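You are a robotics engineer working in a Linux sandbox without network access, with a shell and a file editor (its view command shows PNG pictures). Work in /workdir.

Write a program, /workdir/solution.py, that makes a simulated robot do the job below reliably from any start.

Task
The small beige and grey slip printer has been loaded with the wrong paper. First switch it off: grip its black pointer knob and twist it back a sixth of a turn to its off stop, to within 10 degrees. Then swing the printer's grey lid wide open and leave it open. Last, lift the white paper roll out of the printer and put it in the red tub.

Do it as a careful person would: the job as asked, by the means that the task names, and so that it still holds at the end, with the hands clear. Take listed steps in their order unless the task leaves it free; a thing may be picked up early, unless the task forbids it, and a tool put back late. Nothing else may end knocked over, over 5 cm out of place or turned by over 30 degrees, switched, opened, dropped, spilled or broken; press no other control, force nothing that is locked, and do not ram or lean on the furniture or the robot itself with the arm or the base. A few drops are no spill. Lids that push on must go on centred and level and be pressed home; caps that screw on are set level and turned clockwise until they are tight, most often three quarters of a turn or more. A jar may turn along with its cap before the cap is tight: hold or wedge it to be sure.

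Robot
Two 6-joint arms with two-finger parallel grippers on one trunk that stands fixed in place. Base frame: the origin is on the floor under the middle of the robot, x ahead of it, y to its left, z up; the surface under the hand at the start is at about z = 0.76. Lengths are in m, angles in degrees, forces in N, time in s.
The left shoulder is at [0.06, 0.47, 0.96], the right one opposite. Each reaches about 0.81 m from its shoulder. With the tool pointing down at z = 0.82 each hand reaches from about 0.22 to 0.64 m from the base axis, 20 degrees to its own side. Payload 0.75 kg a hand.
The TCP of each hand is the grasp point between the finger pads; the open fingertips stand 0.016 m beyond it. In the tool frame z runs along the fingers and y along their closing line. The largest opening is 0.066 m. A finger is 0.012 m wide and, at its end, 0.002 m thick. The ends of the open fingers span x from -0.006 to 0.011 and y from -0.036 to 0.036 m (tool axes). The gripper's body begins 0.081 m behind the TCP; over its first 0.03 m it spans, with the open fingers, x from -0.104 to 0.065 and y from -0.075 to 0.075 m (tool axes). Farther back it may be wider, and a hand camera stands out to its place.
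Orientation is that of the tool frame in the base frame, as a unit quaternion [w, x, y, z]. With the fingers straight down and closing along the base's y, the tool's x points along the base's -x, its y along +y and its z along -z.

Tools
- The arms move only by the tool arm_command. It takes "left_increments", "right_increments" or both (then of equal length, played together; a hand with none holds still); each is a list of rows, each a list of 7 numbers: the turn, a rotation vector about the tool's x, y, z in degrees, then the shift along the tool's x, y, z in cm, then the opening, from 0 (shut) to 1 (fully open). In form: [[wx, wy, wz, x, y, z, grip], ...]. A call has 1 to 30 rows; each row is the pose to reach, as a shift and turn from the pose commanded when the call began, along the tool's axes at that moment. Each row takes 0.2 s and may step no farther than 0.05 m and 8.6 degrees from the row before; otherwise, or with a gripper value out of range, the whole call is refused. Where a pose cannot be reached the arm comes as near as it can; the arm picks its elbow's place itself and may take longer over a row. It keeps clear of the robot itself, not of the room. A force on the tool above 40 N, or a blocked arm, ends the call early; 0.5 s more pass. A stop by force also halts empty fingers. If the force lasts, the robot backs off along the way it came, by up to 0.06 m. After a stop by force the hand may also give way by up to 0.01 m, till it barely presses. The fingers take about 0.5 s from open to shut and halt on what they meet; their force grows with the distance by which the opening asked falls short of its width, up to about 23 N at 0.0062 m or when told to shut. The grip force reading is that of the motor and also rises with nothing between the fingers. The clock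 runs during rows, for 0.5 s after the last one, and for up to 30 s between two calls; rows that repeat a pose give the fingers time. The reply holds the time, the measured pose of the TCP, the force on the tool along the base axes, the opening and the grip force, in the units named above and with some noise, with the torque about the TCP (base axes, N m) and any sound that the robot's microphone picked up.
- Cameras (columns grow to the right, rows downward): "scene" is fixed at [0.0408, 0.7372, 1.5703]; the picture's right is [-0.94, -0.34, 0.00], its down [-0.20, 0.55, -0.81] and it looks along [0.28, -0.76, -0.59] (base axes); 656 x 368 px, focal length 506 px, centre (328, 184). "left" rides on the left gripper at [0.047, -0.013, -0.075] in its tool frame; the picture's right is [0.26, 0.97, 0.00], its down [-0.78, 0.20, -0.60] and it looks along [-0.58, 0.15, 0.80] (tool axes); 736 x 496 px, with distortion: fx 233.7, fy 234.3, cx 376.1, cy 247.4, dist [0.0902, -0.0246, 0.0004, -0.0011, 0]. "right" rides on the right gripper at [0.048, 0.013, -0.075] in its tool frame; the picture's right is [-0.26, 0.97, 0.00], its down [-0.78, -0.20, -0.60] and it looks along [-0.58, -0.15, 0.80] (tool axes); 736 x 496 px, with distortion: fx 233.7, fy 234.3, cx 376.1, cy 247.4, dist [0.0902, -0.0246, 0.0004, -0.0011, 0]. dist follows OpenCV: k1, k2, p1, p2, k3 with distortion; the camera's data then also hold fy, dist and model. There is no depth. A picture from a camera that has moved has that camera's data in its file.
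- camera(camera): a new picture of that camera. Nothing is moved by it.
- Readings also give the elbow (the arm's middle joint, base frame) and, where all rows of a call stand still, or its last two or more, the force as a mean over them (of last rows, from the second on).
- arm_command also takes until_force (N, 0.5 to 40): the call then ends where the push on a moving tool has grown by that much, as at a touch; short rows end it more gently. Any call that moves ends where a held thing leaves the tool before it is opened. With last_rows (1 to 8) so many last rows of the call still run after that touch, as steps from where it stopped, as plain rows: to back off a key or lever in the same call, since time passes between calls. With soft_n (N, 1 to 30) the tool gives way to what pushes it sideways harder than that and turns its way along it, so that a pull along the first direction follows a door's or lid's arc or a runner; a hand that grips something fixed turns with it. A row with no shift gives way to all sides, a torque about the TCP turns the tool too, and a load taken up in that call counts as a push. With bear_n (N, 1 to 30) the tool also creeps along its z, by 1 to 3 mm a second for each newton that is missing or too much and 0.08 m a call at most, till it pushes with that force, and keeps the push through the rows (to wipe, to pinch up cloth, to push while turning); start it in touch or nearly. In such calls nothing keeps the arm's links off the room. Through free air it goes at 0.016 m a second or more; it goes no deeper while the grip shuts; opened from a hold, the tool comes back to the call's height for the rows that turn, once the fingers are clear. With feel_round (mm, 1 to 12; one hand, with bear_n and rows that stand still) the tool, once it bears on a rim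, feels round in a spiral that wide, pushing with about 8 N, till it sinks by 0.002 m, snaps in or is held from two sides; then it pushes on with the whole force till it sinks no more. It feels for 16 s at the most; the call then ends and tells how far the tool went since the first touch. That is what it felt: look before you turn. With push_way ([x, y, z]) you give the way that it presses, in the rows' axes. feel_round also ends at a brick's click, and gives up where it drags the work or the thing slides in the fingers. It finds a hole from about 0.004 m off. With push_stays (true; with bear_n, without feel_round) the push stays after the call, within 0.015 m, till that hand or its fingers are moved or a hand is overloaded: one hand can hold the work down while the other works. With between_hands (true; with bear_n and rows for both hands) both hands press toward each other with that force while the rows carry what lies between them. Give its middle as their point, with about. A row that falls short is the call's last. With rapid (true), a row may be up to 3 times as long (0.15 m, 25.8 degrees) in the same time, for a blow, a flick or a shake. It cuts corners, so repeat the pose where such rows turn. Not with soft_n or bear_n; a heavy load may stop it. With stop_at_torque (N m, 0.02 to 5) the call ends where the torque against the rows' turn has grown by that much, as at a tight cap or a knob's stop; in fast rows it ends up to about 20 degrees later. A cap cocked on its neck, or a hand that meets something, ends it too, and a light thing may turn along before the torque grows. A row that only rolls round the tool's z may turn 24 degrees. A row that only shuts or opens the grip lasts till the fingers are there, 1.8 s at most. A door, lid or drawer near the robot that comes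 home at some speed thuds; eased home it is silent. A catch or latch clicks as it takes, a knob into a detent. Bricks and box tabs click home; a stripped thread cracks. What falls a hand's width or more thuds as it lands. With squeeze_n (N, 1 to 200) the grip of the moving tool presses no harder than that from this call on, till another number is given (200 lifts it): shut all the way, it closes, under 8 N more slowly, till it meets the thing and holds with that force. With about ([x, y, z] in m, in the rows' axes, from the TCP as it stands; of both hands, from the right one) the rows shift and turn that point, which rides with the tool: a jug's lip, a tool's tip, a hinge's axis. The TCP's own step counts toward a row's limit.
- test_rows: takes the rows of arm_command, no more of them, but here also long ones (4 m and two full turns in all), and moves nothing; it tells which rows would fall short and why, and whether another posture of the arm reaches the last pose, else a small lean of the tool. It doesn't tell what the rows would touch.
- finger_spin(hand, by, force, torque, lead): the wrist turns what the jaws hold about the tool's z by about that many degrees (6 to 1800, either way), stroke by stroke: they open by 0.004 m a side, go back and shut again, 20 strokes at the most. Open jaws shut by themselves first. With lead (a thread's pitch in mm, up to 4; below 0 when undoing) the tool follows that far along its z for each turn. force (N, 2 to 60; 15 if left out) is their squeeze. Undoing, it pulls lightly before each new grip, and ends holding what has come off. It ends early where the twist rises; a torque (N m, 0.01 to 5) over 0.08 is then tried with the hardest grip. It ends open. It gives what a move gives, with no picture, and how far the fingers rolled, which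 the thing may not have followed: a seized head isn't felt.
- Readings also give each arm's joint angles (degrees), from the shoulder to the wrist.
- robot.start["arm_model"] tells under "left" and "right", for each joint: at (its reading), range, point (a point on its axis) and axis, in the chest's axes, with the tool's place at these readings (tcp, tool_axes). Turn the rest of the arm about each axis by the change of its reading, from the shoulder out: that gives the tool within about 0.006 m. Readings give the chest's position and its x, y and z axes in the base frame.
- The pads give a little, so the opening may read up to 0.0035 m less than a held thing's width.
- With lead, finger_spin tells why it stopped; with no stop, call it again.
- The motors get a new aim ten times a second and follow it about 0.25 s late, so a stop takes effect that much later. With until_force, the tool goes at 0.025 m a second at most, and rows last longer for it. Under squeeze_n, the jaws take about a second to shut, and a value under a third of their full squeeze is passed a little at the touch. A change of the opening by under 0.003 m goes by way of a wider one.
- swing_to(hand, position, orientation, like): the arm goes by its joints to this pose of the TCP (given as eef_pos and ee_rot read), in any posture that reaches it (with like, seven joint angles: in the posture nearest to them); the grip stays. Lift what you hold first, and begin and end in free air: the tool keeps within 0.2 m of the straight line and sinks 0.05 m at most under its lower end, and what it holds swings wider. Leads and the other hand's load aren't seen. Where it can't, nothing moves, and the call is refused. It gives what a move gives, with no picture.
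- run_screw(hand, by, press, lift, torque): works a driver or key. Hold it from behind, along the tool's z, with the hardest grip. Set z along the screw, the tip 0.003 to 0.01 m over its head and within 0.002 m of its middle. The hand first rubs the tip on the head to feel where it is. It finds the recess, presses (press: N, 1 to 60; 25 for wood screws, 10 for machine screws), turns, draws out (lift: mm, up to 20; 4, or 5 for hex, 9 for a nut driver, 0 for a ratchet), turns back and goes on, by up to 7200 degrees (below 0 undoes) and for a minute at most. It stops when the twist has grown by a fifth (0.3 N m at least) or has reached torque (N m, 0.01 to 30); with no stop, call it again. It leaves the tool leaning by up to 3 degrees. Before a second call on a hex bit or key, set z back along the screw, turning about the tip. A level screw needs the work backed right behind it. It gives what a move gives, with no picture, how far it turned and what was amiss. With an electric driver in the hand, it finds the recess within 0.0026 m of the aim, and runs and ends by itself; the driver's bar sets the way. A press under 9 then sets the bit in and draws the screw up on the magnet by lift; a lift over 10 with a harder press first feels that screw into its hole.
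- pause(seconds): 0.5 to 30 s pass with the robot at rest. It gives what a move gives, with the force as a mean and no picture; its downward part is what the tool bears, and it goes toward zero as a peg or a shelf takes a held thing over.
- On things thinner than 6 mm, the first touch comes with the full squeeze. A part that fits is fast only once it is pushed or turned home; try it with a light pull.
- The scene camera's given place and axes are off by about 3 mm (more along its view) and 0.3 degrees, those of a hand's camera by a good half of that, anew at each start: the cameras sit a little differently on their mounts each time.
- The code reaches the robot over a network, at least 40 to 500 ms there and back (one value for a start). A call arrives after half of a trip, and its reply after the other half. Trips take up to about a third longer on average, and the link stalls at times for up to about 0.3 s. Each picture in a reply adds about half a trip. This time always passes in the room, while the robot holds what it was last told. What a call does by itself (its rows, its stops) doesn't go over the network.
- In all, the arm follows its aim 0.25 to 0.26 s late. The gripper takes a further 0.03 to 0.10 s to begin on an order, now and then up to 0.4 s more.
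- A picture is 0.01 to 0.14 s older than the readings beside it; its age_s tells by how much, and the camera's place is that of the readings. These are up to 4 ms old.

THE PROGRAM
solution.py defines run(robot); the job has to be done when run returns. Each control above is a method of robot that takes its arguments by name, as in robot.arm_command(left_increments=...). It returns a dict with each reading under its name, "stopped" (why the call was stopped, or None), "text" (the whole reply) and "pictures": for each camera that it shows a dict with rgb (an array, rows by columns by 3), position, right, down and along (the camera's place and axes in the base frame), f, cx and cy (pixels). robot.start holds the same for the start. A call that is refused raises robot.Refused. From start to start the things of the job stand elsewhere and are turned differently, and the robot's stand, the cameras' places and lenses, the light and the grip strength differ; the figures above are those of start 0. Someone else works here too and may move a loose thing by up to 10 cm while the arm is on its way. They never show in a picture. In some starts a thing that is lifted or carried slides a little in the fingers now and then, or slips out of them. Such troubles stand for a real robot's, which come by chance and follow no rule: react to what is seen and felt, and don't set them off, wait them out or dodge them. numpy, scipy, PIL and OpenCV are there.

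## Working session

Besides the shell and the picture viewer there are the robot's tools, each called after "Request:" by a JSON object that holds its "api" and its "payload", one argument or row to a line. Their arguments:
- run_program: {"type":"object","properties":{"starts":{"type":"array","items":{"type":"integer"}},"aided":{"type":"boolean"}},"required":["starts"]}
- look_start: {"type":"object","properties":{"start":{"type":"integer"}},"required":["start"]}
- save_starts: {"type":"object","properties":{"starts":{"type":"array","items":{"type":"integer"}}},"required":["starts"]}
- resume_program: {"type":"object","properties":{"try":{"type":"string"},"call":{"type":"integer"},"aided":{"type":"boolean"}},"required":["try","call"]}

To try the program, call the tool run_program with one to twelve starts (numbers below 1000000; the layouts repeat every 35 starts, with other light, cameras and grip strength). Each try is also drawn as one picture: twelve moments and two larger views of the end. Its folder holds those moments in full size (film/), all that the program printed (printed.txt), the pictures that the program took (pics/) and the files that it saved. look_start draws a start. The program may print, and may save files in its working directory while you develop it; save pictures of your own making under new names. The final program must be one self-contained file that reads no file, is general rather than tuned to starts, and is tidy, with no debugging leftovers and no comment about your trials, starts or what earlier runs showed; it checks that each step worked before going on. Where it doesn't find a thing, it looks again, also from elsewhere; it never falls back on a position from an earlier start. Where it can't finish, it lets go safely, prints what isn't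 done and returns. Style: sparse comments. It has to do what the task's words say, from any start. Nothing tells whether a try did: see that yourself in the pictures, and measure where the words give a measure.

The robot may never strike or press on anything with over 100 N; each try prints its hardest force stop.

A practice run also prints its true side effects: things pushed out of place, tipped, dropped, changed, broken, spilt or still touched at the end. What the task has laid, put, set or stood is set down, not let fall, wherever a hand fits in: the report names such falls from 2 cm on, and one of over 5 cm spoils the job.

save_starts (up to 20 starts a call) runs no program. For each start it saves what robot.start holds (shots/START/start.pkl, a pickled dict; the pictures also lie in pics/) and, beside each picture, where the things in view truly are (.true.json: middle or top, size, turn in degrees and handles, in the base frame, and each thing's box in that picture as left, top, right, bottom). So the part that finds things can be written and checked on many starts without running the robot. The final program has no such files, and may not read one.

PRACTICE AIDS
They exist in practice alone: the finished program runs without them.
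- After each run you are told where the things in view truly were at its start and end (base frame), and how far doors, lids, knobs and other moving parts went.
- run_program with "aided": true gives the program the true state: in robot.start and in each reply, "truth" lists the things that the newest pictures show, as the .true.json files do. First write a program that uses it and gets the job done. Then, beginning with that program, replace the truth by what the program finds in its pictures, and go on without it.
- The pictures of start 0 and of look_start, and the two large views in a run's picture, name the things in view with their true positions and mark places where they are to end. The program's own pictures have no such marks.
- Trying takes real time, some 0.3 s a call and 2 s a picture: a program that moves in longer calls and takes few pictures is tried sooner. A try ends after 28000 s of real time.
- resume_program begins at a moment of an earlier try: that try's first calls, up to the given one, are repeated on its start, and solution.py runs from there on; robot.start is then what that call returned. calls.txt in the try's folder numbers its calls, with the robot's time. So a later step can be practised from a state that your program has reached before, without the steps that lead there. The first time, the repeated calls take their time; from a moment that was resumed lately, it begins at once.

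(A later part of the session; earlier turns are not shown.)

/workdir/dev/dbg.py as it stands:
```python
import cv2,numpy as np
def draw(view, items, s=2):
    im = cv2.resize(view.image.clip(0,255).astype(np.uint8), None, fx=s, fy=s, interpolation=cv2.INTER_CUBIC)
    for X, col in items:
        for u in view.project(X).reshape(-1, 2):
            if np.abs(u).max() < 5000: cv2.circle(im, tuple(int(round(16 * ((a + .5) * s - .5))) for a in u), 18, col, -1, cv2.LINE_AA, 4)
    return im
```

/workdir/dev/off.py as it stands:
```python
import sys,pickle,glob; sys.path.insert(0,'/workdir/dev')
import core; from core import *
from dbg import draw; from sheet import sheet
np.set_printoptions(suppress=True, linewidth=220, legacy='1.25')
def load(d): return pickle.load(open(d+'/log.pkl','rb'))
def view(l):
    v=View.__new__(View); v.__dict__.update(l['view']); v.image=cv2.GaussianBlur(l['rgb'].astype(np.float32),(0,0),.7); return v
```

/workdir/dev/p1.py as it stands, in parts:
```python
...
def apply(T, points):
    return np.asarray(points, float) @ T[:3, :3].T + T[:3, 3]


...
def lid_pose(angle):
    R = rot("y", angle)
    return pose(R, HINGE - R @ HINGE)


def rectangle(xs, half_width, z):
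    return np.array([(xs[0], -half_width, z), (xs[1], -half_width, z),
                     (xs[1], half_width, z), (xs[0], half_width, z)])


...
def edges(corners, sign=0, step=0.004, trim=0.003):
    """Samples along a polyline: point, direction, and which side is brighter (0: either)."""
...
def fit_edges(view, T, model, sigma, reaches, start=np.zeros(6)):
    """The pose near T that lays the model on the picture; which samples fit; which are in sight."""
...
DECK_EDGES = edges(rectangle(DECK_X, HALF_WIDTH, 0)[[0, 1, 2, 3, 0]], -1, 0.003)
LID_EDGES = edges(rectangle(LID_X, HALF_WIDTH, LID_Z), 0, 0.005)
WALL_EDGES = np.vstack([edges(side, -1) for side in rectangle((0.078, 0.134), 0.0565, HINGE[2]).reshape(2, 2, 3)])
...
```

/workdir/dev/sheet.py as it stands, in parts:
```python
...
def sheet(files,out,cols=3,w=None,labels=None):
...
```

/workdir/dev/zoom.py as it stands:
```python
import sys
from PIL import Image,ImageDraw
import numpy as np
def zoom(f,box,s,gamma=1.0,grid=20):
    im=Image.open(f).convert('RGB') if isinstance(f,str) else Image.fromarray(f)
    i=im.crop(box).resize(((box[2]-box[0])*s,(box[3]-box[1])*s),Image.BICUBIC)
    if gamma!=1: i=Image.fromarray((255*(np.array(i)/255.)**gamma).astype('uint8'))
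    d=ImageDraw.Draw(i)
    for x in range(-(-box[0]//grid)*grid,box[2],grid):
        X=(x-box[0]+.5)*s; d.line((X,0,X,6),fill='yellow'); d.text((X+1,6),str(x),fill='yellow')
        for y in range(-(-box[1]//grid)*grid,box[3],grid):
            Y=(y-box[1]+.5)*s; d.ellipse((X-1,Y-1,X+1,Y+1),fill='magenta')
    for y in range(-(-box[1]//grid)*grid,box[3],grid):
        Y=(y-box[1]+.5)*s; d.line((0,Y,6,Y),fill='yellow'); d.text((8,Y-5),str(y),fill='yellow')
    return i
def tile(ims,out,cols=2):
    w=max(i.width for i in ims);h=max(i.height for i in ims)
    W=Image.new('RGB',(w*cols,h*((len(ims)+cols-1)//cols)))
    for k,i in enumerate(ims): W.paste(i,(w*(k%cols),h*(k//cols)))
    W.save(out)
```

Request:
{"api": "run_program", "payload": {
  "starts": [12,0,29,14,2,5,6,7],
  "aided": true
}}

```text
start 12: the program ran to its end; ended at 167 s after 95 calls; force stops 0; side effects: none; picture: runs/010_start12/film.png
truly, at the start (base frame, m): printer power switch middle [0.4, -0.02, 0.851], turned to 60.0 degrees (shut 0.0, open 60.0); printer lid middle [0.496, -0.05, 0.845], turned to -0.0 degrees (shut 0.0, open 100.0); paper roll middle [0.48, -0.05, 0.806], turned -90.0 degrees; rejects tub top [0.397, -0.207, 0.763], turned 103.0 degrees; print key middle [0.4, -0.08, 0.844], slid to -0.0 (shut 0.0, open 0.002); rejects tub middle [0.397, -0.207, 0.785], turned 103.0 degrees; slip printer middle [0.423, -0.05, 0.803], turned -90.0 degrees; battery carton middle [0.427, -0.572, 0.954], turned -90.0 degrees; battery carton middle [0.44, -0.575, 0.934], turned -88.0 degrees; slip printer plug middle [0.593, 0.135, 0.845], turned -90.0 degrees; battery carton middle [0.435, -0.591, 0.913], turned -90.0 degrees; battery carton middle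 [0.438, -0.579, 0.893], turned -97.0 degrees; battery carton middle [0.442, -0.575, 0.872], turned -101.0 degrees; carton lid middle [0.536, -0.571, 0.946], turned to 81.9 degrees (shut 0.0, open 175.0); battery carton middle [0.437, -0.57, 0.852], turned -105.0 degrees; tuck tongue middle [0.551, -0.571, 0.95], turned to 75.4 degrees (shut -20.0, open 90.0)
truly, at the end (base frame, m): printer power switch middle [0.401, -0.018, 0.851], turned to 59.6 degrees (shut 0.0, open 60.0); printer lid middle [0.496, -0.05, 0.845], turned to -0.0 degrees (shut 0.0, open 100.0); paper roll middle [0.48, -0.049, 0.806], turned -91.0 degrees; rejects tub top [0.397, -0.207, 0.763], turned 103.0 degrees; print key middle [0.4, -0.078, 0.844], slid to -0.0 (shut 0.0, open 0.002); slip printer middle [0.423, -0.049, 0.803], turned -91.0 degrees; rejects tub middle [0.397, -0.207, 0.785], turned 103.0 degrees; slip printer cord middle [0.559, 0.08, 0.772]; slip printer plug middle [0.593, 0.135, 0.845], turned -90.0 degrees; barcode reader plug middle [0.593, 0.235, 0.845], turned -90.0 degrees; barcode reader cord middle [0.554, 0.316, 0.773]
truly, parts that move: printer power switch turns from 0 (shut) to 60 (open) degrees: 60 at the start, 59 to 60 on the way, 59.6 at the end; printer lid turns from 0 (shut) to 100 (open) degrees: -0 at the start, -0 to -0 on the way, -0 at the end; print key slides from 0 (shut) to 2 (open) mm: -0 at the start, -0 to -0 on the way, -0 at the end; carton lid turns from 0 (shut) to 175 (open) degrees: 81.9 at the start, 81.9 to 81.9 on the way, 81.9 at the end; tuck tongue turns from -20 (shut) to 90 (open) degrees: 75.4 at the start, 75.4 to 75.4 on the way, 75.4 at the end
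KNOB -59.5; KNOB -59.5; KNOB -60.0; KNOB -59.5; KNOB -59.5; KNOB -59.0; KNOB -59.5; Not done: switch the printer off; swing the lid wide open; put the roll in the tub; see that the lid has stayed open

start 0: the program ran to its end; ended at 123 s after 92 calls; force stops 0; side effects: none; picture: runs/010_start0/film.png
truly, at the start (base frame, m): printer power switch middle [0.35, -0.12, 0.851], turned to 60.0 degrees (shut 0.0, open 60.0); printer lid middle [0.446, -0.15, 0.845], turned to -0.0 degrees (shut 0.0, open 100.0); paper roll middle [0.43, -0.15, 0.806], turned -90.0 degrees; rejects tub top [0.291, -0.382, 0.763], turned 43.0 degrees; battery carton middle [0.377, -0.672, 0.954], turned -90.0 degrees; dust flap middle [0.496, -0.62, 0.935], turned to 77.0 degrees (shut 0.0, open 150.0); battery carton middle [0.39, -0.675, 0.934], turned -88.0 degrees; tuck tongue middle [0.5, -0.671, 0.95], turned to 75.4 degrees (shut -20.0, open 90.0); battery carton middle [0.385, -0.691, 0.913], turned -90.0 degrees; carton lid middle [0.499, -0.671, 0.925], turned to 84.3 degrees (shut 0.0, open 175.0); tuck tongue middle [0.513, -0.671, 0.928], turned to 78.8 degrees (shut -20.0, open 90.0); battery carton middle [0.388, -0.679, 0.893], turned -97.0 degrees; battery carton middle [0.392, -0.676, 0.872], turned -101.0 degrees; battery carton middle [0.387, -0.67, 0.852], turned -105.0 degrees; battery carton middle [0.414, -0.663, 0.831], turned -106.0 degrees; rejects tub middle [0.291, -0.382, 0.785], turned 43.0 degrees
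truly, at the end (base frame, m): printer power switch middle [0.35, -0.12, 0.851], turned to 0.0 degrees (shut 0.0, open 60.0); printer lid middle [0.521, -0.15, 0.86], turned to 100.0 degrees (shut 0.0, open 100.0); paper roll middle [0.297, -0.384, 0.797], turned -89.0 degrees; rejects tub top [0.291, -0.382, 0.763], turned 43.0 degrees; print key middle [0.35, -0.18, 0.844], slid to -0.0 (shut 0.0, open 0.002); slip printer middle [0.372, -0.15, 0.803], turned -90.0 degrees; slip printer cord middle [0.509, -0.02, 0.772]; slip printer plug middle [0.543, 0.035, 0.845], turned -90.0 degrees; rejects tub middle [0.291, -0.382, 0.785], turned 43.0 degrees; barcode reader cord middle [0.504, 0.216, 0.773]; box of anti-static bags middle [0.67, 0.3, 1.325], turned -82.0 degrees
truly, parts that move: printer power switch turns from 0 (shut) to 60 (open) degrees: 60 at the start, -0 to 60 on the way, 0 at the end; printer lid turns from 0 (shut) to 100 (open) degrees: -0 at the start, -0 to 100 on the way, 100 at the end; dust flap turns from 0 (shut) to 150 (open) degrees: 77 at the start, 77 to 77 on the way, 77 at the end; tuck tongue turns from -20 (shut) to 90 (open) degrees: 75.4 at the start, 75.4 to 75.4 on the way, 75.4 at the end; carton lid turns from 0 (shut) to 175 (open) degrees: 84.3 at the start, 84.3 to 84.3 on the way, 84.3 at the end; tuck tongue turns from -20 (shut) to 90 (open) degrees: 78.8 at the start, 78.8 to 78.8 on the way, 78.8 at the end; print key slides from 0 (shut) to 2 (open) mm: -0 at the start, -0 to -0 on the way, -0 at the end; dust flap turns from 0 (shut) to 150 (open) degrees: 77 at the start, 77 to 77 on the way, 77 at the end
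KNOB -59.0; KNOB -59.5; KNOB -0.5; LID 0.0; LID 97.0; TUB [ 0.297 -0.404]; IN None; ROLL 1.0 [ 79.9  -0.1 -35.3]; ROLL 0.79 [ 80.4  -1.7 -36.7]; SHIFT [-1.  0.]; TUB [ 0.296 -0.404]; IN [  5.   4. -12.]; LID 97.0; Done.

start 29: the program ran to its end; ended at 117 s after 74 calls; force stops 0; side effects: none; picture: runs/010_start29/film.png
truly, at the start (base frame, m): printer power switch middle [0.35, -0.12, 0.851], turned to 60.0 degrees (shut 0.0, open 60.0); printer lid middle [0.446, -0.15, 0.845], turned to -0.0 degrees (shut 0.0, open 100.0); paper roll middle [0.43, -0.15, 0.806], turned -90.0 degrees; rejects tub top [0.448, -0.32, 0.763], turned 112.0 degrees; print key middle [0.35, -0.18, 0.844], slid to -0.0 (shut 0.0, open 0.002); rejects tub middle [0.448, -0.32, 0.785], turned 112.0 degrees; dust flap middle [0.485, -0.618, 0.955], turned to 89.3 degrees (shut 0.0, open 150.0); battery carton middle [0.377, -0.672, 0.954], turned -90.0 degrees; battery carton middle [0.39, -0.675, 0.934], turned -88.0 degrees; slip printer middle [0.373, -0.15, 0.803], turned -90.0 degrees; battery carton middle [0.385, -0.691, 0.913], turned -90.0 degrees; battery carton middle [0.388, -0.679, 0.893], turned -97.0 degrees; battery carton middle [0.392, -0.675, 0.872], turned -101.0 degrees; tuck tongue middle [0.501, -0.671, 0.95], turned to 75.4 degrees (shut -20.0, open 90.0); dust flap middle [0.502, -0.64, 0.894], turned to 83.3 degrees (shut 0.0, open 150.0); battery carton middle [0.387, -0.67, 0.852], turned -105.0 degrees
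truly, at the end (base frame, m): printer power switch middle [0.35, -0.12, 0.851], turned to 0.0 degrees (shut 0.0, open 60.0); printer lid middle [0.521, -0.15, 0.86], turned to 100.0 degrees (shut 0.0, open 100.0); paper roll middle [0.445, -0.322, 0.797], turned -89.0 degrees; rejects tub top [0.448, -0.32, 0.763], turned 112.0 degrees; print key middle [0.35, -0.18, 0.844], slid to -0.0 (shut 0.0, open 0.002); slip printer middle [0.373, -0.15, 0.803], turned -90.0 degrees; rejects tub middle [0.448, -0.32, 0.785], turned 112.0 degrees; slip printer cord middle [0.509, -0.02, 0.772]; slip printer plug middle [0.543, 0.035, 0.845], turned -90.0 degrees; barcode reader plug middle [0.543, 0.135, 0.845], turned -90.0 degrees; barcode reader cord middle [0.504, 0.216, 0.773]
truly, parts that move: printer power switch turns from 0 (shut) to 60 (open) degrees: 60 at the start, -0 to 60 on the way, 0 at the end; printer lid turns from 0 (shut) to 100 (open) degrees: -0 at the start, -0 to 100 on the way, 100 at the end; print key slides from 0 (shut) to 2 (open) mm: -0 at the start, -0 to -0 on the way, -0 at the end; dust flap turns from 0 (shut) to 150 (open) degrees: 89.3 at the start, 89.3 to 89.3 on the way, 89.3 at the end; tuck tongue turns from -20 (shut) to 90 (open) degrees: 75.4 at the start, 75.4 to 78.8 on the way, 75.4 at the end; dust flap turns from 0 (shut) to 150 (open) degrees: 83.3 at the start, 83.3 to 83.3 on the way, 83.3 at the end; dust flap turns from 0 (shut) to 150 (open) degrees: 77 at the start, 77 to 77 on the way, 77 at the end; dust flap turns from 0 (shut) to 150 (open) degrees: 81 at the start, 81 to 81 on the way, 81 at the end
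KNOB -59.5; KNOB 0.0; LID 0.0; LID 96.0; TUB [ 0.447 -0.318]; IN None; ROLL 1.0 [ 79.9  -0.1 -35.5]; ROLL 0.82 [ 80.5  -1.9 -37. ]; SHIFT [ 0. -2.]; TUB [ 0.447 -0.321]; IN [ -2.  -1. -14.]; LID 99.0; Done.

start 14: the program ran to its end; ended at 160 s after 94 calls; force stops 0; side effects: none; picture: runs/010_start14/film.png
truly, at the start (base frame, m): printer power switch middle [0.4, -0.02, 0.851], turned to 60.0 degrees (shut 0.0, open 60.0); printer lid middle [0.496, -0.05, 0.845], turned to -0.0 degrees (shut 0.0, open 100.0); paper roll middle [0.48, -0.05, 0.806], turned -90.0 degrees; rejects tub top [0.347, -0.383, 0.763], turned -2.0 degrees; print key middle [0.4, -0.08, 0.844], slid to -0.0 (shut 0.0, open 0.002); slip printer middle [0.422, -0.05, 0.803], turned -90.0 degrees; rejects tub middle [0.347, -0.383, 0.785], turned -2.0 degrees; slip printer plug middle [0.593, 0.135, 0.845], turned -90.0 degrees; slip printer cord middle [0.559, 0.08, 0.772]; barcode reader plug middle [0.593, 0.235, 0.845], turned -90.0 degrees; dust flap middle [0.535, -0.518, 0.955], turned to 89.3 degrees (shut 0.0, open 150.0); battery carton middle [0.427, -0.572, 0.954], turned -90.0 degrees
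truly, at the end (base frame, m): printer power switch middle [0.401, -0.019, 0.851], turned to 59.7 degrees (shut 0.0, open 60.0); printer lid middle [0.496, -0.05, 0.845], turned to -0.0 degrees (shut 0.0, open 100.0); paper roll middle [0.48, -0.05, 0.806], turned -91.0 degrees; rejects tub top [0.347, -0.383, 0.763], turned -2.0 degrees; print key middle [0.4, -0.079, 0.844], slid to -0.0 (shut 0.0, open 0.002); slip printer middle [0.423, -0.049, 0.803], turned -91.0 degrees; slip printer cord middle [0.559, 0.08, 0.772]; slip printer plug middle [0.593, 0.135, 0.845], turned -90.0 degrees; barcode reader plug middle [0.593, 0.235, 0.845], turned -90.0 degrees; rejects tub middle [0.347, -0.383, 0.785], turned -2.0 degrees; barcode reader cord middle [0.554, 0.316, 0.773]
truly, parts that move: printer power switch turns from 0 (shut) to 60 (open) degrees: 60 at the start, 59.3 to 60 on the way, 59.7 at the end; printer lid turns from 0 (shut) to 100 (open) degrees: -0 at the start, -0 to -0 on the way, -0 at the end; print key slides from 0 (shut) to 2 (open) mm: -0 at the start, -0 to -0 on the way, -0 at the end; dust flap turns from 0 (shut) to 150 (open) degrees: 89.3 at the start, 89.3 to 89.3 on the way, 89.3 at the end
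KNOB -58.5; KNOB -58.5; KNOB -59.5; KNOB -59.5; KNOB -60.0; KNOB -59.5; KNOB -59.0; Not done: switch the printer off; swing the lid wide open; put the roll in the tub; see that the lid has stayed open

start 2: the program ran to its end; ended at 108 s after 72 calls; force stops 0; side effects: none; picture: runs/010_start2/film.png
truly, at the start (base frame, m): printer power switch middle [0.35, -0.02, 0.851], turned to 60.0 degrees (shut 0.0, open 60.0); printer lid middle [0.446, -0.05, 0.845], turned to -0.0 degrees (shut 0.0, open 100.0); paper roll middle [0.43, -0.05, 0.806], turned -90.0 degrees; rejects tub top [0.409, -0.312, 0.763], turned -82.0 degrees; print key middle [0.35, -0.08, 0.844], slid to -0.0 (shut 0.0, open 0.002); slip printer middle [0.372, -0.05, 0.803], turned -90.0 degrees; slip printer plug middle [0.543, 0.135, 0.845], turned -90.0 degrees; rejects tub middle [0.409, -0.312, 0.785], turned -82.0 degrees; slip printer cord middle [0.509, 0.08, 0.772]; barcode reader plug middle [0.543, 0.235, 0.845], turned -90.0 degrees; box of warranty cards middle [0.66, 0.0, 1.32], turned -84.0 degrees; battery carton middle [0.377, -0.572, 0.954], turned -90.0 degrees
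truly, at the end (base frame, m): printer power switch middle [0.35, -0.02, 0.851], turned to 0.0 degrees (shut 0.0, open 60.0); printer lid middle [0.521, -0.05, 0.86], turned to 100.0 degrees (shut 0.0, open 100.0); paper roll middle [0.41, -0.311, 0.797], turned -89.0 degrees; rejects tub top [0.409, -0.312, 0.763], turned -82.0 degrees; print key middle [0.35, -0.08, 0.844], slid to -0.0 (shut 0.0, open 0.002); slip printer middle [0.372, -0.05, 0.803], turned -90.0 degrees; slip printer cord middle [0.509, 0.08, 0.772]; slip printer plug middle [0.543, 0.135, 0.845], turned -90.0 degrees; rejects tub middle [0.409, -0.312, 0.785], turned -82.0 degrees; barcode reader plug middle [0.543, 0.235, 0.845], turned -90.0 degrees; barcode reader cord middle [0.504, 0.316, 0.773]
truly, parts that move: printer power switch turns from 0 (shut) to 60 (open) degrees: 60 at the start, -0 to 60 on the way, 0 at the end; printer lid turns from 0 (shut) to 100 (open) degrees: -0 at the start, -0 to 100 on the way, 100 at the end; print key slides from 0 (shut) to 2 (open) mm: -0 at the start, -0 to -0 on the way, -0 at the end; dust flap turns from 0 (shut) to 150 (open) degrees: 77 at the start, 77 to 77 on the way, 77 at the end; dust flap turns from 0 (shut) to 150 (open) degrees: 81 at the start, 81 to 81 on the way, 81 at the end; dust flap turns from 0 (shut) to 150 (open) degrees: 83.3 at the start, 83.3 to 83.3 on the way, 83.3 at the end; carton lid turns from 0 (shut) to 175 (open) degrees: 81.9 at the start, 81.9 to 81.9 on the way, 81.9 at the end; dust flap turns from 0 (shut) to 150 (open) degrees: 89.3 at the start, 89.3 to 89.3 on the way, 89.3 at the end
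KNOB -59.5; KNOB 0.0; LID 0.0; LID 95.0; TUB [ 0.414 -0.311]; IN None; ROLL 1.0 [ 79.9  -0.1 -35.5]; ROLL 0.75 [ 80.5  -2.1 -36.9]; SHIFT [1. 0.]; TUB [ 0.414 -0.311]; IN [  2.   0. -11.]; LID 96.0; Done.

start 5: the program ran to its end; ended at 121 s after 91 calls; force stops 0; side effects: none; picture: runs/010_start5/film.png
truly, at the start (base frame, m): printer power switch middle [0.35, -0.02, 0.851], turned to 60.0 degrees (shut 0.0, open 60.0); printer lid middle [0.446, -0.05, 0.845], turned to -0.0 degrees (shut 0.0, open 100.0); paper roll middle [0.43, -0.05, 0.806], turned -90.0 degrees; rejects tub top [0.387, -0.314, 0.763], turned -166.0 degrees; print key middle [0.35, -0.08, 0.844], slid to -0.0 (shut 0.0, open 0.002); slip printer middle [0.372, -0.05, 0.803], turned -90.0 degrees; slip printer plug middle [0.543, 0.135, 0.845], turned -90.0 degrees; rejects tub middle [0.387, -0.314, 0.785], turned -166.0 degrees; slip printer cord middle [0.509, 0.08, 0.772]; barcode reader plug middle [0.543, 0.235, 0.845], turned -90.0 degrees; dust flap middle [0.496, -0.52, 0.935], turned to 77.0 degrees (shut 0.0, open 150.0); battery carton middle [0.377, -0.572, 0.954], turned -90.0 degrees; battery carton middle [0.39, -0.575, 0.934], turned -88.0 degrees; box of warranty cards middle [0.66, 0.0, 1.32], turned -84.0 degrees
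truly, at the end (base frame, m): printer power switch middle [0.35, -0.02, 0.851], turned to 0.0 degrees (shut 0.0, open 60.0); printer lid middle [0.521, -0.05, 0.86], turned to 100.0 degrees (shut 0.0, open 100.0); paper roll middle [0.392, -0.31, 0.797], turned -89.0 degrees; rejects tub top [0.387, -0.314, 0.763], turned -166.0 degrees; print key middle [0.35, -0.08, 0.844], slid to -0.0 (shut 0.0, open 0.002); slip printer middle [0.372, -0.05, 0.803], turned -90.0 degrees; slip printer cord middle [0.509, 0.08, 0.772]; slip printer plug middle [0.543, 0.135, 0.845], turned -90.0 degrees; rejects tub middle [0.387, -0.314, 0.785], turned -166.0 degrees; barcode reader plug middle [0.543, 0.235, 0.845], turned -90.0 degrees; barcode reader cord middle [0.504, 0.316, 0.773]
truly, parts that move: printer power switch turns from 0 (shut) to 60 (open) degrees: 60 at the start, -0 to 60 on the way, 0 at the end; printer lid turns from 0 (shut) to 100 (open) degrees: -0 at the start, -0 to 100 on the way, 100 at the end; print key slides from 0 (shut) to 2 (open) mm: -0 at the start, -0 to -0 on the way, -0 at the end; dust flap turns from 0 (shut) to 150 (open) degrees: 77 at the start, 77 to 77 on the way, 77 at the end; dust flap turns from 0 (shut) to 150 (open) degrees: 77 at the start, 77 to 77 on the way, 77 at the end; dust flap turns from 0 (shut) to 150 (open) degrees: 81 at the start, 81 to 81 on the way, 81 at the end; dust flap turns from 0 (shut) to 150 (open) degrees: 83.3 at the start, 83.3 to 83.3 on the way, 83.3 at the end; dust flap turns from 0 (shut) to 150 (open) degrees: 89.7 at the start, 89.7 to 89.7 on the way, 89.7 at the end
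KNOB -59.5; KNOB -0.5; LID 0.0; LID 96.0; TUB [ 0.392 -0.306]; IN None; ROLL 1.0 [ 79.8  -0.2 -35.5]; ROLL 0.71 [ 80.3  -1.7 -36.6]; SHIFT [1. 0.]; TUB [ 0.392 -0.306]; IN [ -2.   7. -12.]; Trouble: the printer is not where it was; LID 97.0; Done.

start 6: the program ran to its end; ended at 129 s after 92 calls; force stops 0; side effects: none; picture: runs/010_start6/film.png
truly, at the start (base frame, m): printer power switch middle [0.35, -0.02, 0.851], turned to 60.0 degrees (shut 0.0, open 60.0); printer lid middle [0.446, -0.05, 0.845], turned to -0.0 degrees (shut 0.0, open 100.0); paper roll middle [0.43, -0.05, 0.806], turned -90.0 degrees; rejects tub top [0.285, -0.344, 0.763], turned -87.0 degrees; print key middle [0.35, -0.08, 0.844], slid to -0.0 (shut 0.0, open 0.002); slip printer middle [0.372, -0.05, 0.803], turned -90.0 degrees; rejects tub middle [0.285, -0.344, 0.785], turned -87.0 degrees; slip printer plug middle [0.543, 0.135, 0.845], turned -90.0 degrees; slip printer cord middle [0.509, 0.08, 0.772]; barcode reader plug middle [0.543, 0.235, 0.845], turned -90.0 degrees; dust flap middle [0.485, -0.518, 0.955], turned to 89.3 degrees (shut 0.0, open 150.0); battery carton middle [0.377, -0.572, 0.954], turned -90.0 degrees; dust flap middle [0.496, -0.52, 0.935], turned to 77.0 degrees (shut 0.0, open 150.0); battery carton middle [0.39, -0.575, 0.934], turned -88.0 degrees; box of warranty cards middle [0.66, 0.0, 1.32], turned -84.0 degrees; battery carton middle [0.388, -0.579, 0.893], turned -97.0 degrees
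truly, at the end (base frame, m): printer power switch middle [0.349, -0.022, 0.851], turned to 0.0 degrees (shut 0.0, open 60.0); printer lid middle [0.521, -0.05, 0.86], turned to 100.0 degrees (shut 0.0, open 100.0); paper roll middle [0.279, -0.347, 0.797], turned -91.0 degrees; rejects tub top [0.285, -0.344, 0.763], turned -87.0 degrees; print key middle [0.35, -0.082, 0.844], slid to -0.0 (shut 0.0, open 0.002); slip printer middle [0.372, -0.052, 0.803], turned -90.0 degrees; slip printer cord middle [0.508, 0.08, 0.772]; slip printer plug middle [0.543, 0.135, 0.845], turned -90.0 degrees; barcode reader plug middle [0.543, 0.235, 0.845], turned -90.0 degrees; rejects tub middle [0.285, -0.344, 0.785], turned -87.0 degrees; barcode reader cord middle [0.504, 0.316, 0.773]
truly, parts that move: printer power switch turns from 0 (shut) to 60 (open) degrees: 60 at the start, -0 to 60 on the way, 0 at the end; printer lid turns from 0 (shut) to 100 (open) degrees: -0 at the start, -0 to 100 on the way, 100 at the end; print key slides from 0 (shut) to 2 (open) mm: -0 at the start, -0 to -0 on the way, -0 at the end; dust flap turns from 0 (shut) to 150 (open) degrees: 89.3 at the start, 89.3 to 89.3 on the way, 89.3 at the end; dust flap turns from 0 (shut) to 150 (open) degrees: 77 at the start, 77 to 77 on the way, 77 at the end; dust flap turns from 0 (shut) to 150 (open) degrees: 81 at the start, 81 to 81 on the way, 81 at the end; dust flap turns from 0 (shut) to 150 (open) degrees: 83.3 at the start, 83.3 to 83.3 on the way, 83.3 at the end; carton lid turns from 0 (shut) to 175 (open) degrees: 81.9 at the start, 81.9 to 81.9 on the way, 81.9 at the end
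KNOB -59.0; KNOB 0.5; LID 0.0; LID 95.0; TUB [ 0.288 -0.356]; IN None; ROLL 1.0 [ 79.9  -0.1 -35.5]; ROLL 0.86 [ 80.3  -1.3 -36.7]; SHIFT [ 0. -2.]; TUB [ 0.288 -0.359]; IN [ -4.  -4. -14.]; Trouble: the printer is not where it was; LID 99.0; Done.

start 7: the program ran to its end; ended at 99 s after 74 calls; force stops 0; side effects: none; picture: runs/010_start7/film.png
truly, at the start (base frame, m): printer power switch middle [0.35, -0.07, 0.851], turned to 60.0 degrees (shut 0.0, open 60.0); printer lid middle [0.446, -0.1, 0.845], turned to -0.0 degrees (shut 0.0, open 100.0); paper roll middle [0.43, -0.1, 0.806], turned -90.0 degrees; rejects tub top [0.368, -0.297, 0.763], turned -88.0 degrees; print key middle [0.35, -0.13, 0.844], slid to -0.0 (shut 0.0, open 0.002); slip printer middle [0.373, -0.1, 0.803], turned -90.0 degrees; slip printer plug middle [0.543, 0.085, 0.845], turned -90.0 degrees; rejects tub middle [0.368, -0.297, 0.785], turned -88.0 degrees; barcode reader plug middle [0.543, 0.185, 0.845], turned -90.0 degrees; slip printer cord middle [0.509, 0.03, 0.772]; box of warranty cards middle [0.66, -0.05, 1.32], turned -84.0 degrees; barcode reader cord middle [0.504, 0.266, 0.773]
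truly, at the end (base frame, m): printer power switch middle [0.349, -0.07, 0.851], turned to 0.0 degrees (shut 0.0, open 60.0); printer lid middle [0.521, -0.099, 0.86], turned to 100.0 degrees (shut 0.0, open 100.0); paper roll middle [0.375, -0.292, 0.797], turned -89.0 degrees; rejects tub top [0.368, -0.297, 0.763], turned -88.0 degrees; print key middle [0.35, -0.13, 0.844], slid to -0.0 (shut 0.0, open 0.002); slip printer middle [0.372, -0.1, 0.803], turned -90.0 degrees; rejects tub middle [0.368, -0.297, 0.785], turned -88.0 degrees; slip printer cord middle [0.509, 0.031, 0.772]; slip printer plug middle [0.543, 0.085, 0.845], turned -90.0 degrees; barcode reader plug middle [0.543, 0.185, 0.845], turned -90.0 degrees; barcode reader cord middle [0.504, 0.266, 0.773]
truly, parts that move: printer power switch turns from 0 (shut) to 60 (open) degrees: 60 at the start, -0 to 60 on the way, 0 at the end; printer lid turns from 0 (shut) to 100 (open) degrees: -0 at the start, -0 to 100 on the way, 100 at the end; print key slides from 0 (shut) to 2 (open) mm: -0 at the start, -0 to -0 on the way, -0 at the end; dust flap turns from 0 (shut) to 150 (open) degrees: 77 at the start, 77 to 77 on the way, 77 at the end; dust flap turns from 0 (shut) to 150 (open) degrees: 81 at the start, 81 to 81 on the way, 81 at the end; dust flap turns from 0 (shut) to 150 (open) degrees: 83.3 at the start, 83.3 to 83.3 on the way, 83.3 at the end; dust flap turns from 0 (shut) to 150 (open) degrees: 89.7 at the start, 89.7 to 89.7 on the way, 89.7 at the end; dust flap turns from 0 (shut) to 150 (open) degrees: 81.4 at the start, 81.4 to 81.4 on the way, 81.4 at the end
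KNOB -60.0; KNOB 0.5; LID 0.0; LID 95.0; TUB [ 0.37  -0.294]; IN None; ROLL 1.0 [ 79.9  -0.1 -35.5]; ROLL 0.71 [ 80.5  -1.9 -36.7]; SHIFT [-2.  2.]; TUB [ 0.368 -0.293]; IN [  8.   5. -10.]; LID 96.0; Done.
```

```bash
cd /workdir; for s in 12 14 0 2 5 6; do echo $s $(grep -E "knob grip" runs/010_start$s/trace.txt | cut -d' ' -f5); done; grep -E "mv|REG|PEEK|stop" runs/010_start12/trace.txt | sed -n 7,14p | cut -c1-150| sed 's/  */ /g'; echo; grep -E "mv|REG|PEEK|stop" runs/010_start0/trace.txt | sed -n 7,14p | cut -c1-150| sed 's/  */ /g'; for s in 5 6; do grep -E "REG" runs/010_start$s/trace.txt | sed 's/  */ /g' | tail -11; done; python - <<'E'
import sys; sys.path.insert(0,'/workdir/dev')
from off import *
ims=[]
for s in (5,6):
    L=load(f'/workdir/runs/010_start{s}'); l=L[-1]; v=view(l); E=np.vstack([DECK_EDGES,WALL_EDGES])
    P,good,seen=fit_edges(v,l['printer'],E,[.03]*3+[.005]*3,(6,4,3,2))
    ims.append(draw(v,[(apply(P,E[good,:3]),(0,0,255)),(apply(P,E[~good,:3]),(255,0,0)),(apply(P@lid_pose(100),np.vstack([LID_EDGES[:,:3],LID_EDGES[:,:3]-[0,0,.03]])),(255,255,0))])[:760,480:1080])
sheet(ims,'/workdir/dev/v.png',2)
E
```

```text
12 0.0164 0.0184 0.0241 0.019 0.0178 0.0193
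14 0.0175 0.017 0.0179 0.0179 0.018 0.0178
0 0.0224 0.008
2 0.0083
5 0.0086
6 0.0079
 REG 2 0.96 124 [ 0.1 0.2 0.1 -0.3 0.7 0.2] tip [ 1. 30.5 41.4]
 mv 11 t 17.7 rows 3 at [ 0.406 -0.013 0.877] err [-0.1 0. -0.4 0. -1.8 -0.3] F [-12.5, -18.8, -0.3] elb 70.5 gap 0.0302 0.1
 mv 12 t 18.9 rows 1 at [ 0.406 -0.01 0.875] err [-0.2 -0.1 -0.1 0.3 1.4 0.3] F [-12.8, -19.2, -2.0] elb 69.7 gap 0.0302 0.0
 mv 13 t 20.1 rows 1 at [ 0.404 -0.01 0.872] err [-0.1 0.1 0.3 -1.1 1.2 0.4] F [6.2, 8.8, 4.0] elb 70.2 gap 0.0302 0.0
 mv 14 t 21.3 rows 1 at [ 0.406 -0.011 0.871] err [0.2 0. 0.1 0.9 0.4 2.2] F [3.7, 6.2, 4.9] elb 70.5 gap 0.0302 0.0
PEEK knob grip gap 0.0164 call 16
PEEK knob turned gap 0.0164 call 16
 mv 18 t 31.3 rows 3 at [ 0.405 -0.014 0.895] err [-0.8 0.5 0. 0.1 -1.5 -8.4] F [4.3, 5.3, -6.7] elb 71.1 gap 0.0298 0.1

 mv 10 t 12.5 rows 3 at [ 0.352 -0.141 0.878] err [-0.3 0. 0.1 0.2 -1.3 0.4] F [2.2, 0.8, 5.4] elb 91.1 gap 0.0301 0.2
 mv 11 t 13.5 rows 1 at [ 0.353 -0.14 0.875] err [ 0. -0.2 -0. 0.9 -0. 0.2] F [2.4, 2.7, 5.9] elb 91.1 gap 0.0301 0.0
 mv 12 t 14.5 rows 1 at [ 0.351 -0.14 0.872] err [ 0. -0.2 0.1 -1.1 -0.1 0.1] F [2.1, 2.5, 5.9] elb 91.8 gap 0.0301 0.1
 mv 13 t 15.6 rows 1 at [ 0.35 -0.141 0.867] err [-0.5 0.3 0.1 -1.8 -0.9 -1.8] F [-6.8, -7.8, 2.0] elb 91.8 gap 0.0301 0.0
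PEEK knob grip gap 0.0224 call 15
PEEK knob turned gap 0.0224 call 15
 mv 17 t 21.3 rows 4 at [ 0.352 -0.14 0.901] err [-0.4 0.1 0.2 -0.2 -1. -2.6] F [-1.4, -0.7, -9.4] elb 89.0 gap 0.0301 0.0
 mv 19 t 25.7 rows 12 at [ 0.343 -0.146 0.918] err [-0.1 0.2 0.2 -0.8 0.8 -1. ] F [9.8, 11.5, -2.6] elb 90.6 gap 0.0657 0.0
 REG 2 0.93 139 [-0.2 0.2 0.3 -0.3 -0.9 -0.1] tip [19.7 0.1 70.8]
 REG 2 0.97 90 [-0.3 -0. -0. 0.1 -0.3 -0.5] tip [49.4 -1.5 52.8]
 REG 10 0.76 142 [ 0.1 -0.2 -0. 0.2 0.4 0.5] tip [21.3 0.7 75.6]
 REG 10 0.78 126 [-0.1 0. -0. 0.1 -0.1 -0.1] tip [30.7 0.9 72. ]
 REG 10 0.87 70 [-0.1 -0.2 0.1 -1.1 0.8 2. ] tip [79.3 -1.1 18.8]
 REG 10 0.73 141 [ 0.1 0.1 -0. 0.2 -0.8 -2.2] tip [19.8 0.8 75.8]
 REG 10 0.74 139 [ 0. 0.1 -0.1 0.4 -0.8 -2.1] tip [19.7 1.1 72.7]
 REG 10 0.74 141 [ 0. 0.1 -0.1 0.5 -0.7 -2. ] tip [19.3 1.3 72.5]
 REG 10 0.74 156 [-0.8 -0.6 -0.7 -0.1 0.1 -1.9] tip [-28.8 -2.7 130.3]
 REG 10 0.79 156 [-1.3 -0.7 -0.9 -0.1 0.3 -1.8] tip [-28.5 -2.9 133.5]
 REG 10 0.75 150 [ 0.1 0.2 0.4 1.5 -3. -0.5] tip [17. 2.9 74.7]
 REG 2 0.97 142 [-0.6 0. 0.1 0.4 -0.1 1.3] tip [17.5 -2.1 67.8]
 REG 2 0.98 91 [-0.3 -0. 0.1 -0.7 0.9 0.6] tip [48.8 0.9 51.9]
 REG 10 0.83 147 [ 0.1 0.2 -0.5 0.5 -0.9 -0.3] tip [19.2 0. 69.8]
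 REG 10 0.78 130 [-0.1 0.1 -0.1 0. -0.2 -0.3] tip [28.6 -0.1 76.7]
 REG 10 0.81 76 [-0.2 -0.2 0.5 -2.1 3.2 2.7] tip [82.4 -5.8 17.9]
 REG 10 0.74 151 [ 0.1 0. -0.5 2. -3.2 -2.8] tip [17. 4.3 78. ]
 REG 10 0.73 151 [ 0.1 0.1 -0.5 2. -3.1 -2.5] tip [17.7 3.4 73.6]
 REG 10 0.74 150 [ 0.1 0.1 -0.5 2. -3.1 -2.6] tip [17.9 3.6 73.7]
 REG 10 0.87 156 [-1.2 -0.8 -2.2 3.7 -1.8 -3. ] tip [-32.1 -1.4 133.2]
 REG 10 0.72 145 [ 0.1 0.2 0.7 -0.3 -2.1 1.1] tip [19.9 1.6 73.5]
 REG 10 0.75 139 [ 0.1 -0.4 0.5 -1.2 -2.5 1.3] tip [21.4 1.6 66.6]
```

View /workdir/dev/v.png

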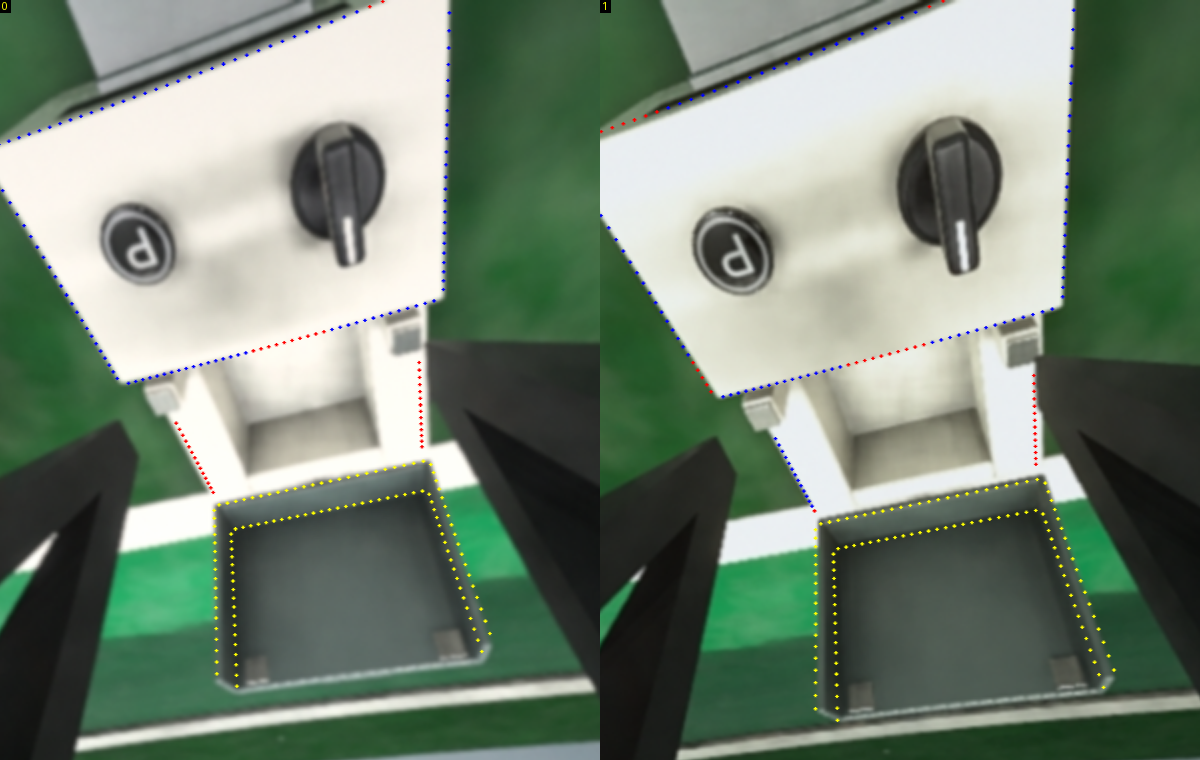

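```bash
cd /workdir; for s in 0 29 14 12 3 19 1 26; do echo $s $(grep -A3 "knob grip" runs/009_start$s/trace.txt | grep -E "grip|REG" | sed 's/.*tip//; s/PEEK knob grip//'); done; python - <<'E'
import sys; sys.path.insert(0,'/workdir/dev')
from off import *
from zoom import *
ims=[]
for s in (0,29,14,26):
    L=load(f'/workdir/runs/009_start{s}'); l=[l for l in L if l['tag']=='knob grip'][0]
    ims.append(zoom(l['rgb'],(305,130,435,260),4,gamma=.55,grid=1000))
tile(ims,'/workdir/dev/v.png',4)
E
```

```text
0 gap 0.024 [-0.1 31. 8.5] gap 0.0232 [ 0.5 30.4 9. ] gap 0.0232 [ 0.7 30.1 8.7] gap 0.0077 [-0.3 31.6 9.4]
29 gap 0.0256 [ 0.7 30.1 7. ] gap 0.0236 [ 0.4 30.5 8.2] gap 0.0223 [ 0.5 30.4 8.9] gap 0.0229 [ 0.5 30.1 8.5]
14 gap 0.0182 [-2.8 28.8 8.2] gap 0.0166 [-2.2 29.1 9.7] gap 0.0184 [-3.5 29.2 7.3] gap 0.0177 [-2.3 27.9 8.1]
12 gap 0.0196 [-3.4 30.4 7.6] gap 0.0191 [-2.9 29.5 7.5] gap 0.018 [-1.7 28.5 9.6] gap 0.0101 [ 1.9 30.4 12.1]
3 gap 0.015 [ 2.9 30.4 8.3] gap 0.0078 [ 0.1 29.7 8.7]
19 gap 0.0237 [-0.5 30.1 7.6] gap 0.0078 [-0.6 30.2 8.5]
1 gap 0.0079 [-0. 29.7 9.1]
26 gap 0.0079 [ 0.4 29.3 9.3]
```

View /workdir/dev/v.png

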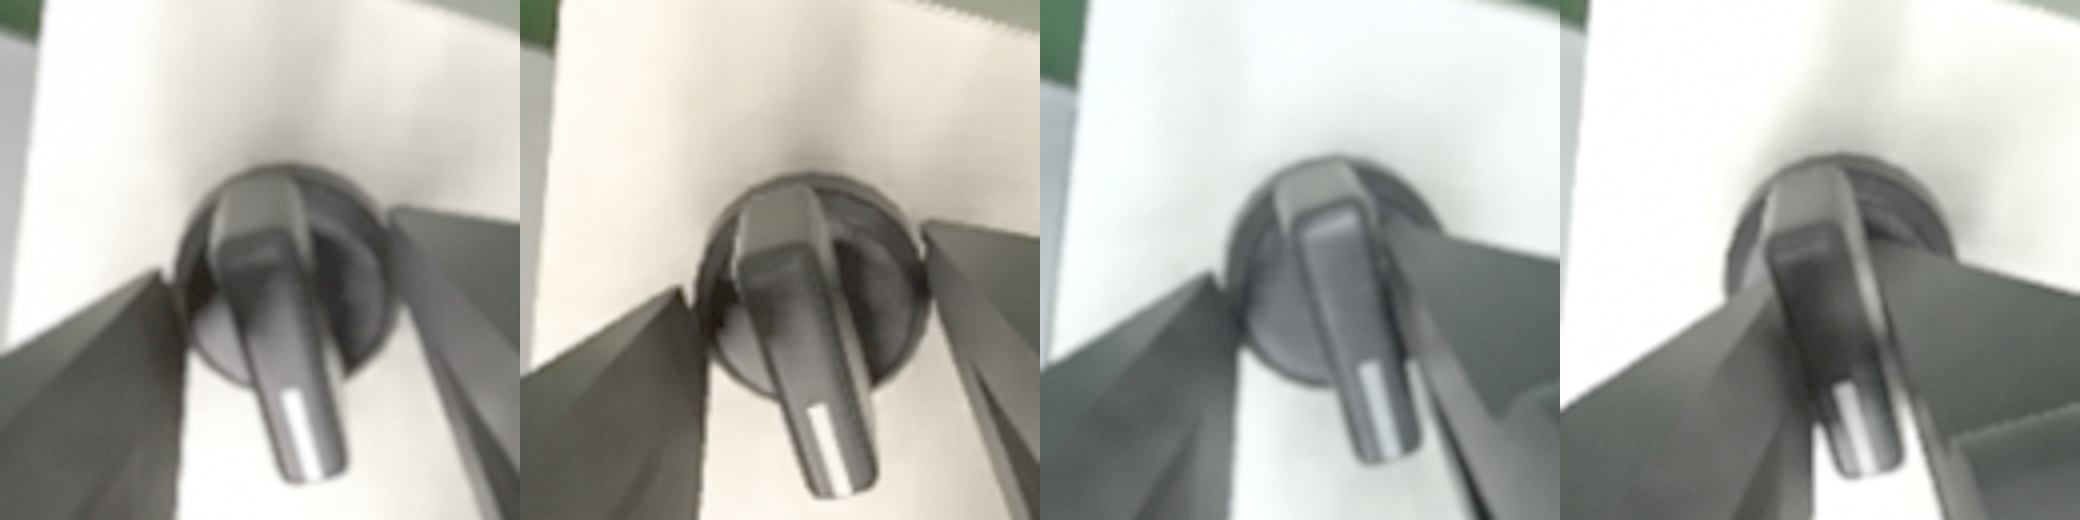

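```bash
cd /workdir; python - <<'E'
import sys; sys.path.insert(0,'/workdir/dev')
from off import *
V=[]
for s in (0,29,2,5,6,7):
    for l in load(f'/workdir/runs/010_start{s}'):
        if l['cam']=='right' and l['truth'].get('printer lid',{}).get('now',0)>90 and l['gap']>.06:
            v=view(l); e=apply(inv(l['printer']),v.T[:3,3])
            if abs(e[1])<.04: V.append((v,l['printer'],e))
print(len(V))
for hw,z,x1 in [(.0565,-.022,.134),(.059,-.022,.134),(.06,-.022,.134),(.06,-.022,.12),(.06,-.024,.12),(.06,-.02,.12)]:
    W=np.vstack([edges(side,-1) for side in rectangle((.078,x1),hw,z).reshape(2,2,3)]); E=np.vstack([DECK_EDGES,W]); r=[]
    for v,P,e in V:
        T,good,seen=fit_edges(v,P,E,[.012]*3+[.005]*3,(12,8,5,3,2)); r.append((good.sum()/seen.sum(),good[-len(W):].sum()/max(1,seen[-len(W):].sum())))
    r=np.array(r); print(hw,z,x1,r.mean(0).round(3),np.sort(r[:,0])[:8].round(2))
E
```

```text
36
0.0565 -0.022 0.134 [0.788 0.107] [0.71 0.72 0.73 0.73 0.73 0.73 0.73 0.74]
0.059 -0.022 0.134 [0.94  0.933] [0.87 0.87 0.88 0.88 0.89 0.89 0.89 0.89]
0.06 -0.022 0.134 [0.945 0.966] [0.87 0.89 0.89 0.89 0.89 0.9  0.9  0.9 ]
0.06 -0.022 0.12 [0.946 0.979] [0.86 0.87 0.88 0.88 0.89 0.9  0.9  0.9 ]
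0.06 -0.024 0.12 [0.942 0.949] [0.86 0.86 0.87 0.87 0.87 0.88 0.88 0.89]
0.06 -0.02 0.12 [0.909 0.72 ] [0.81 0.83 0.84 0.84 0.84 0.86 0.86 0.87]
```

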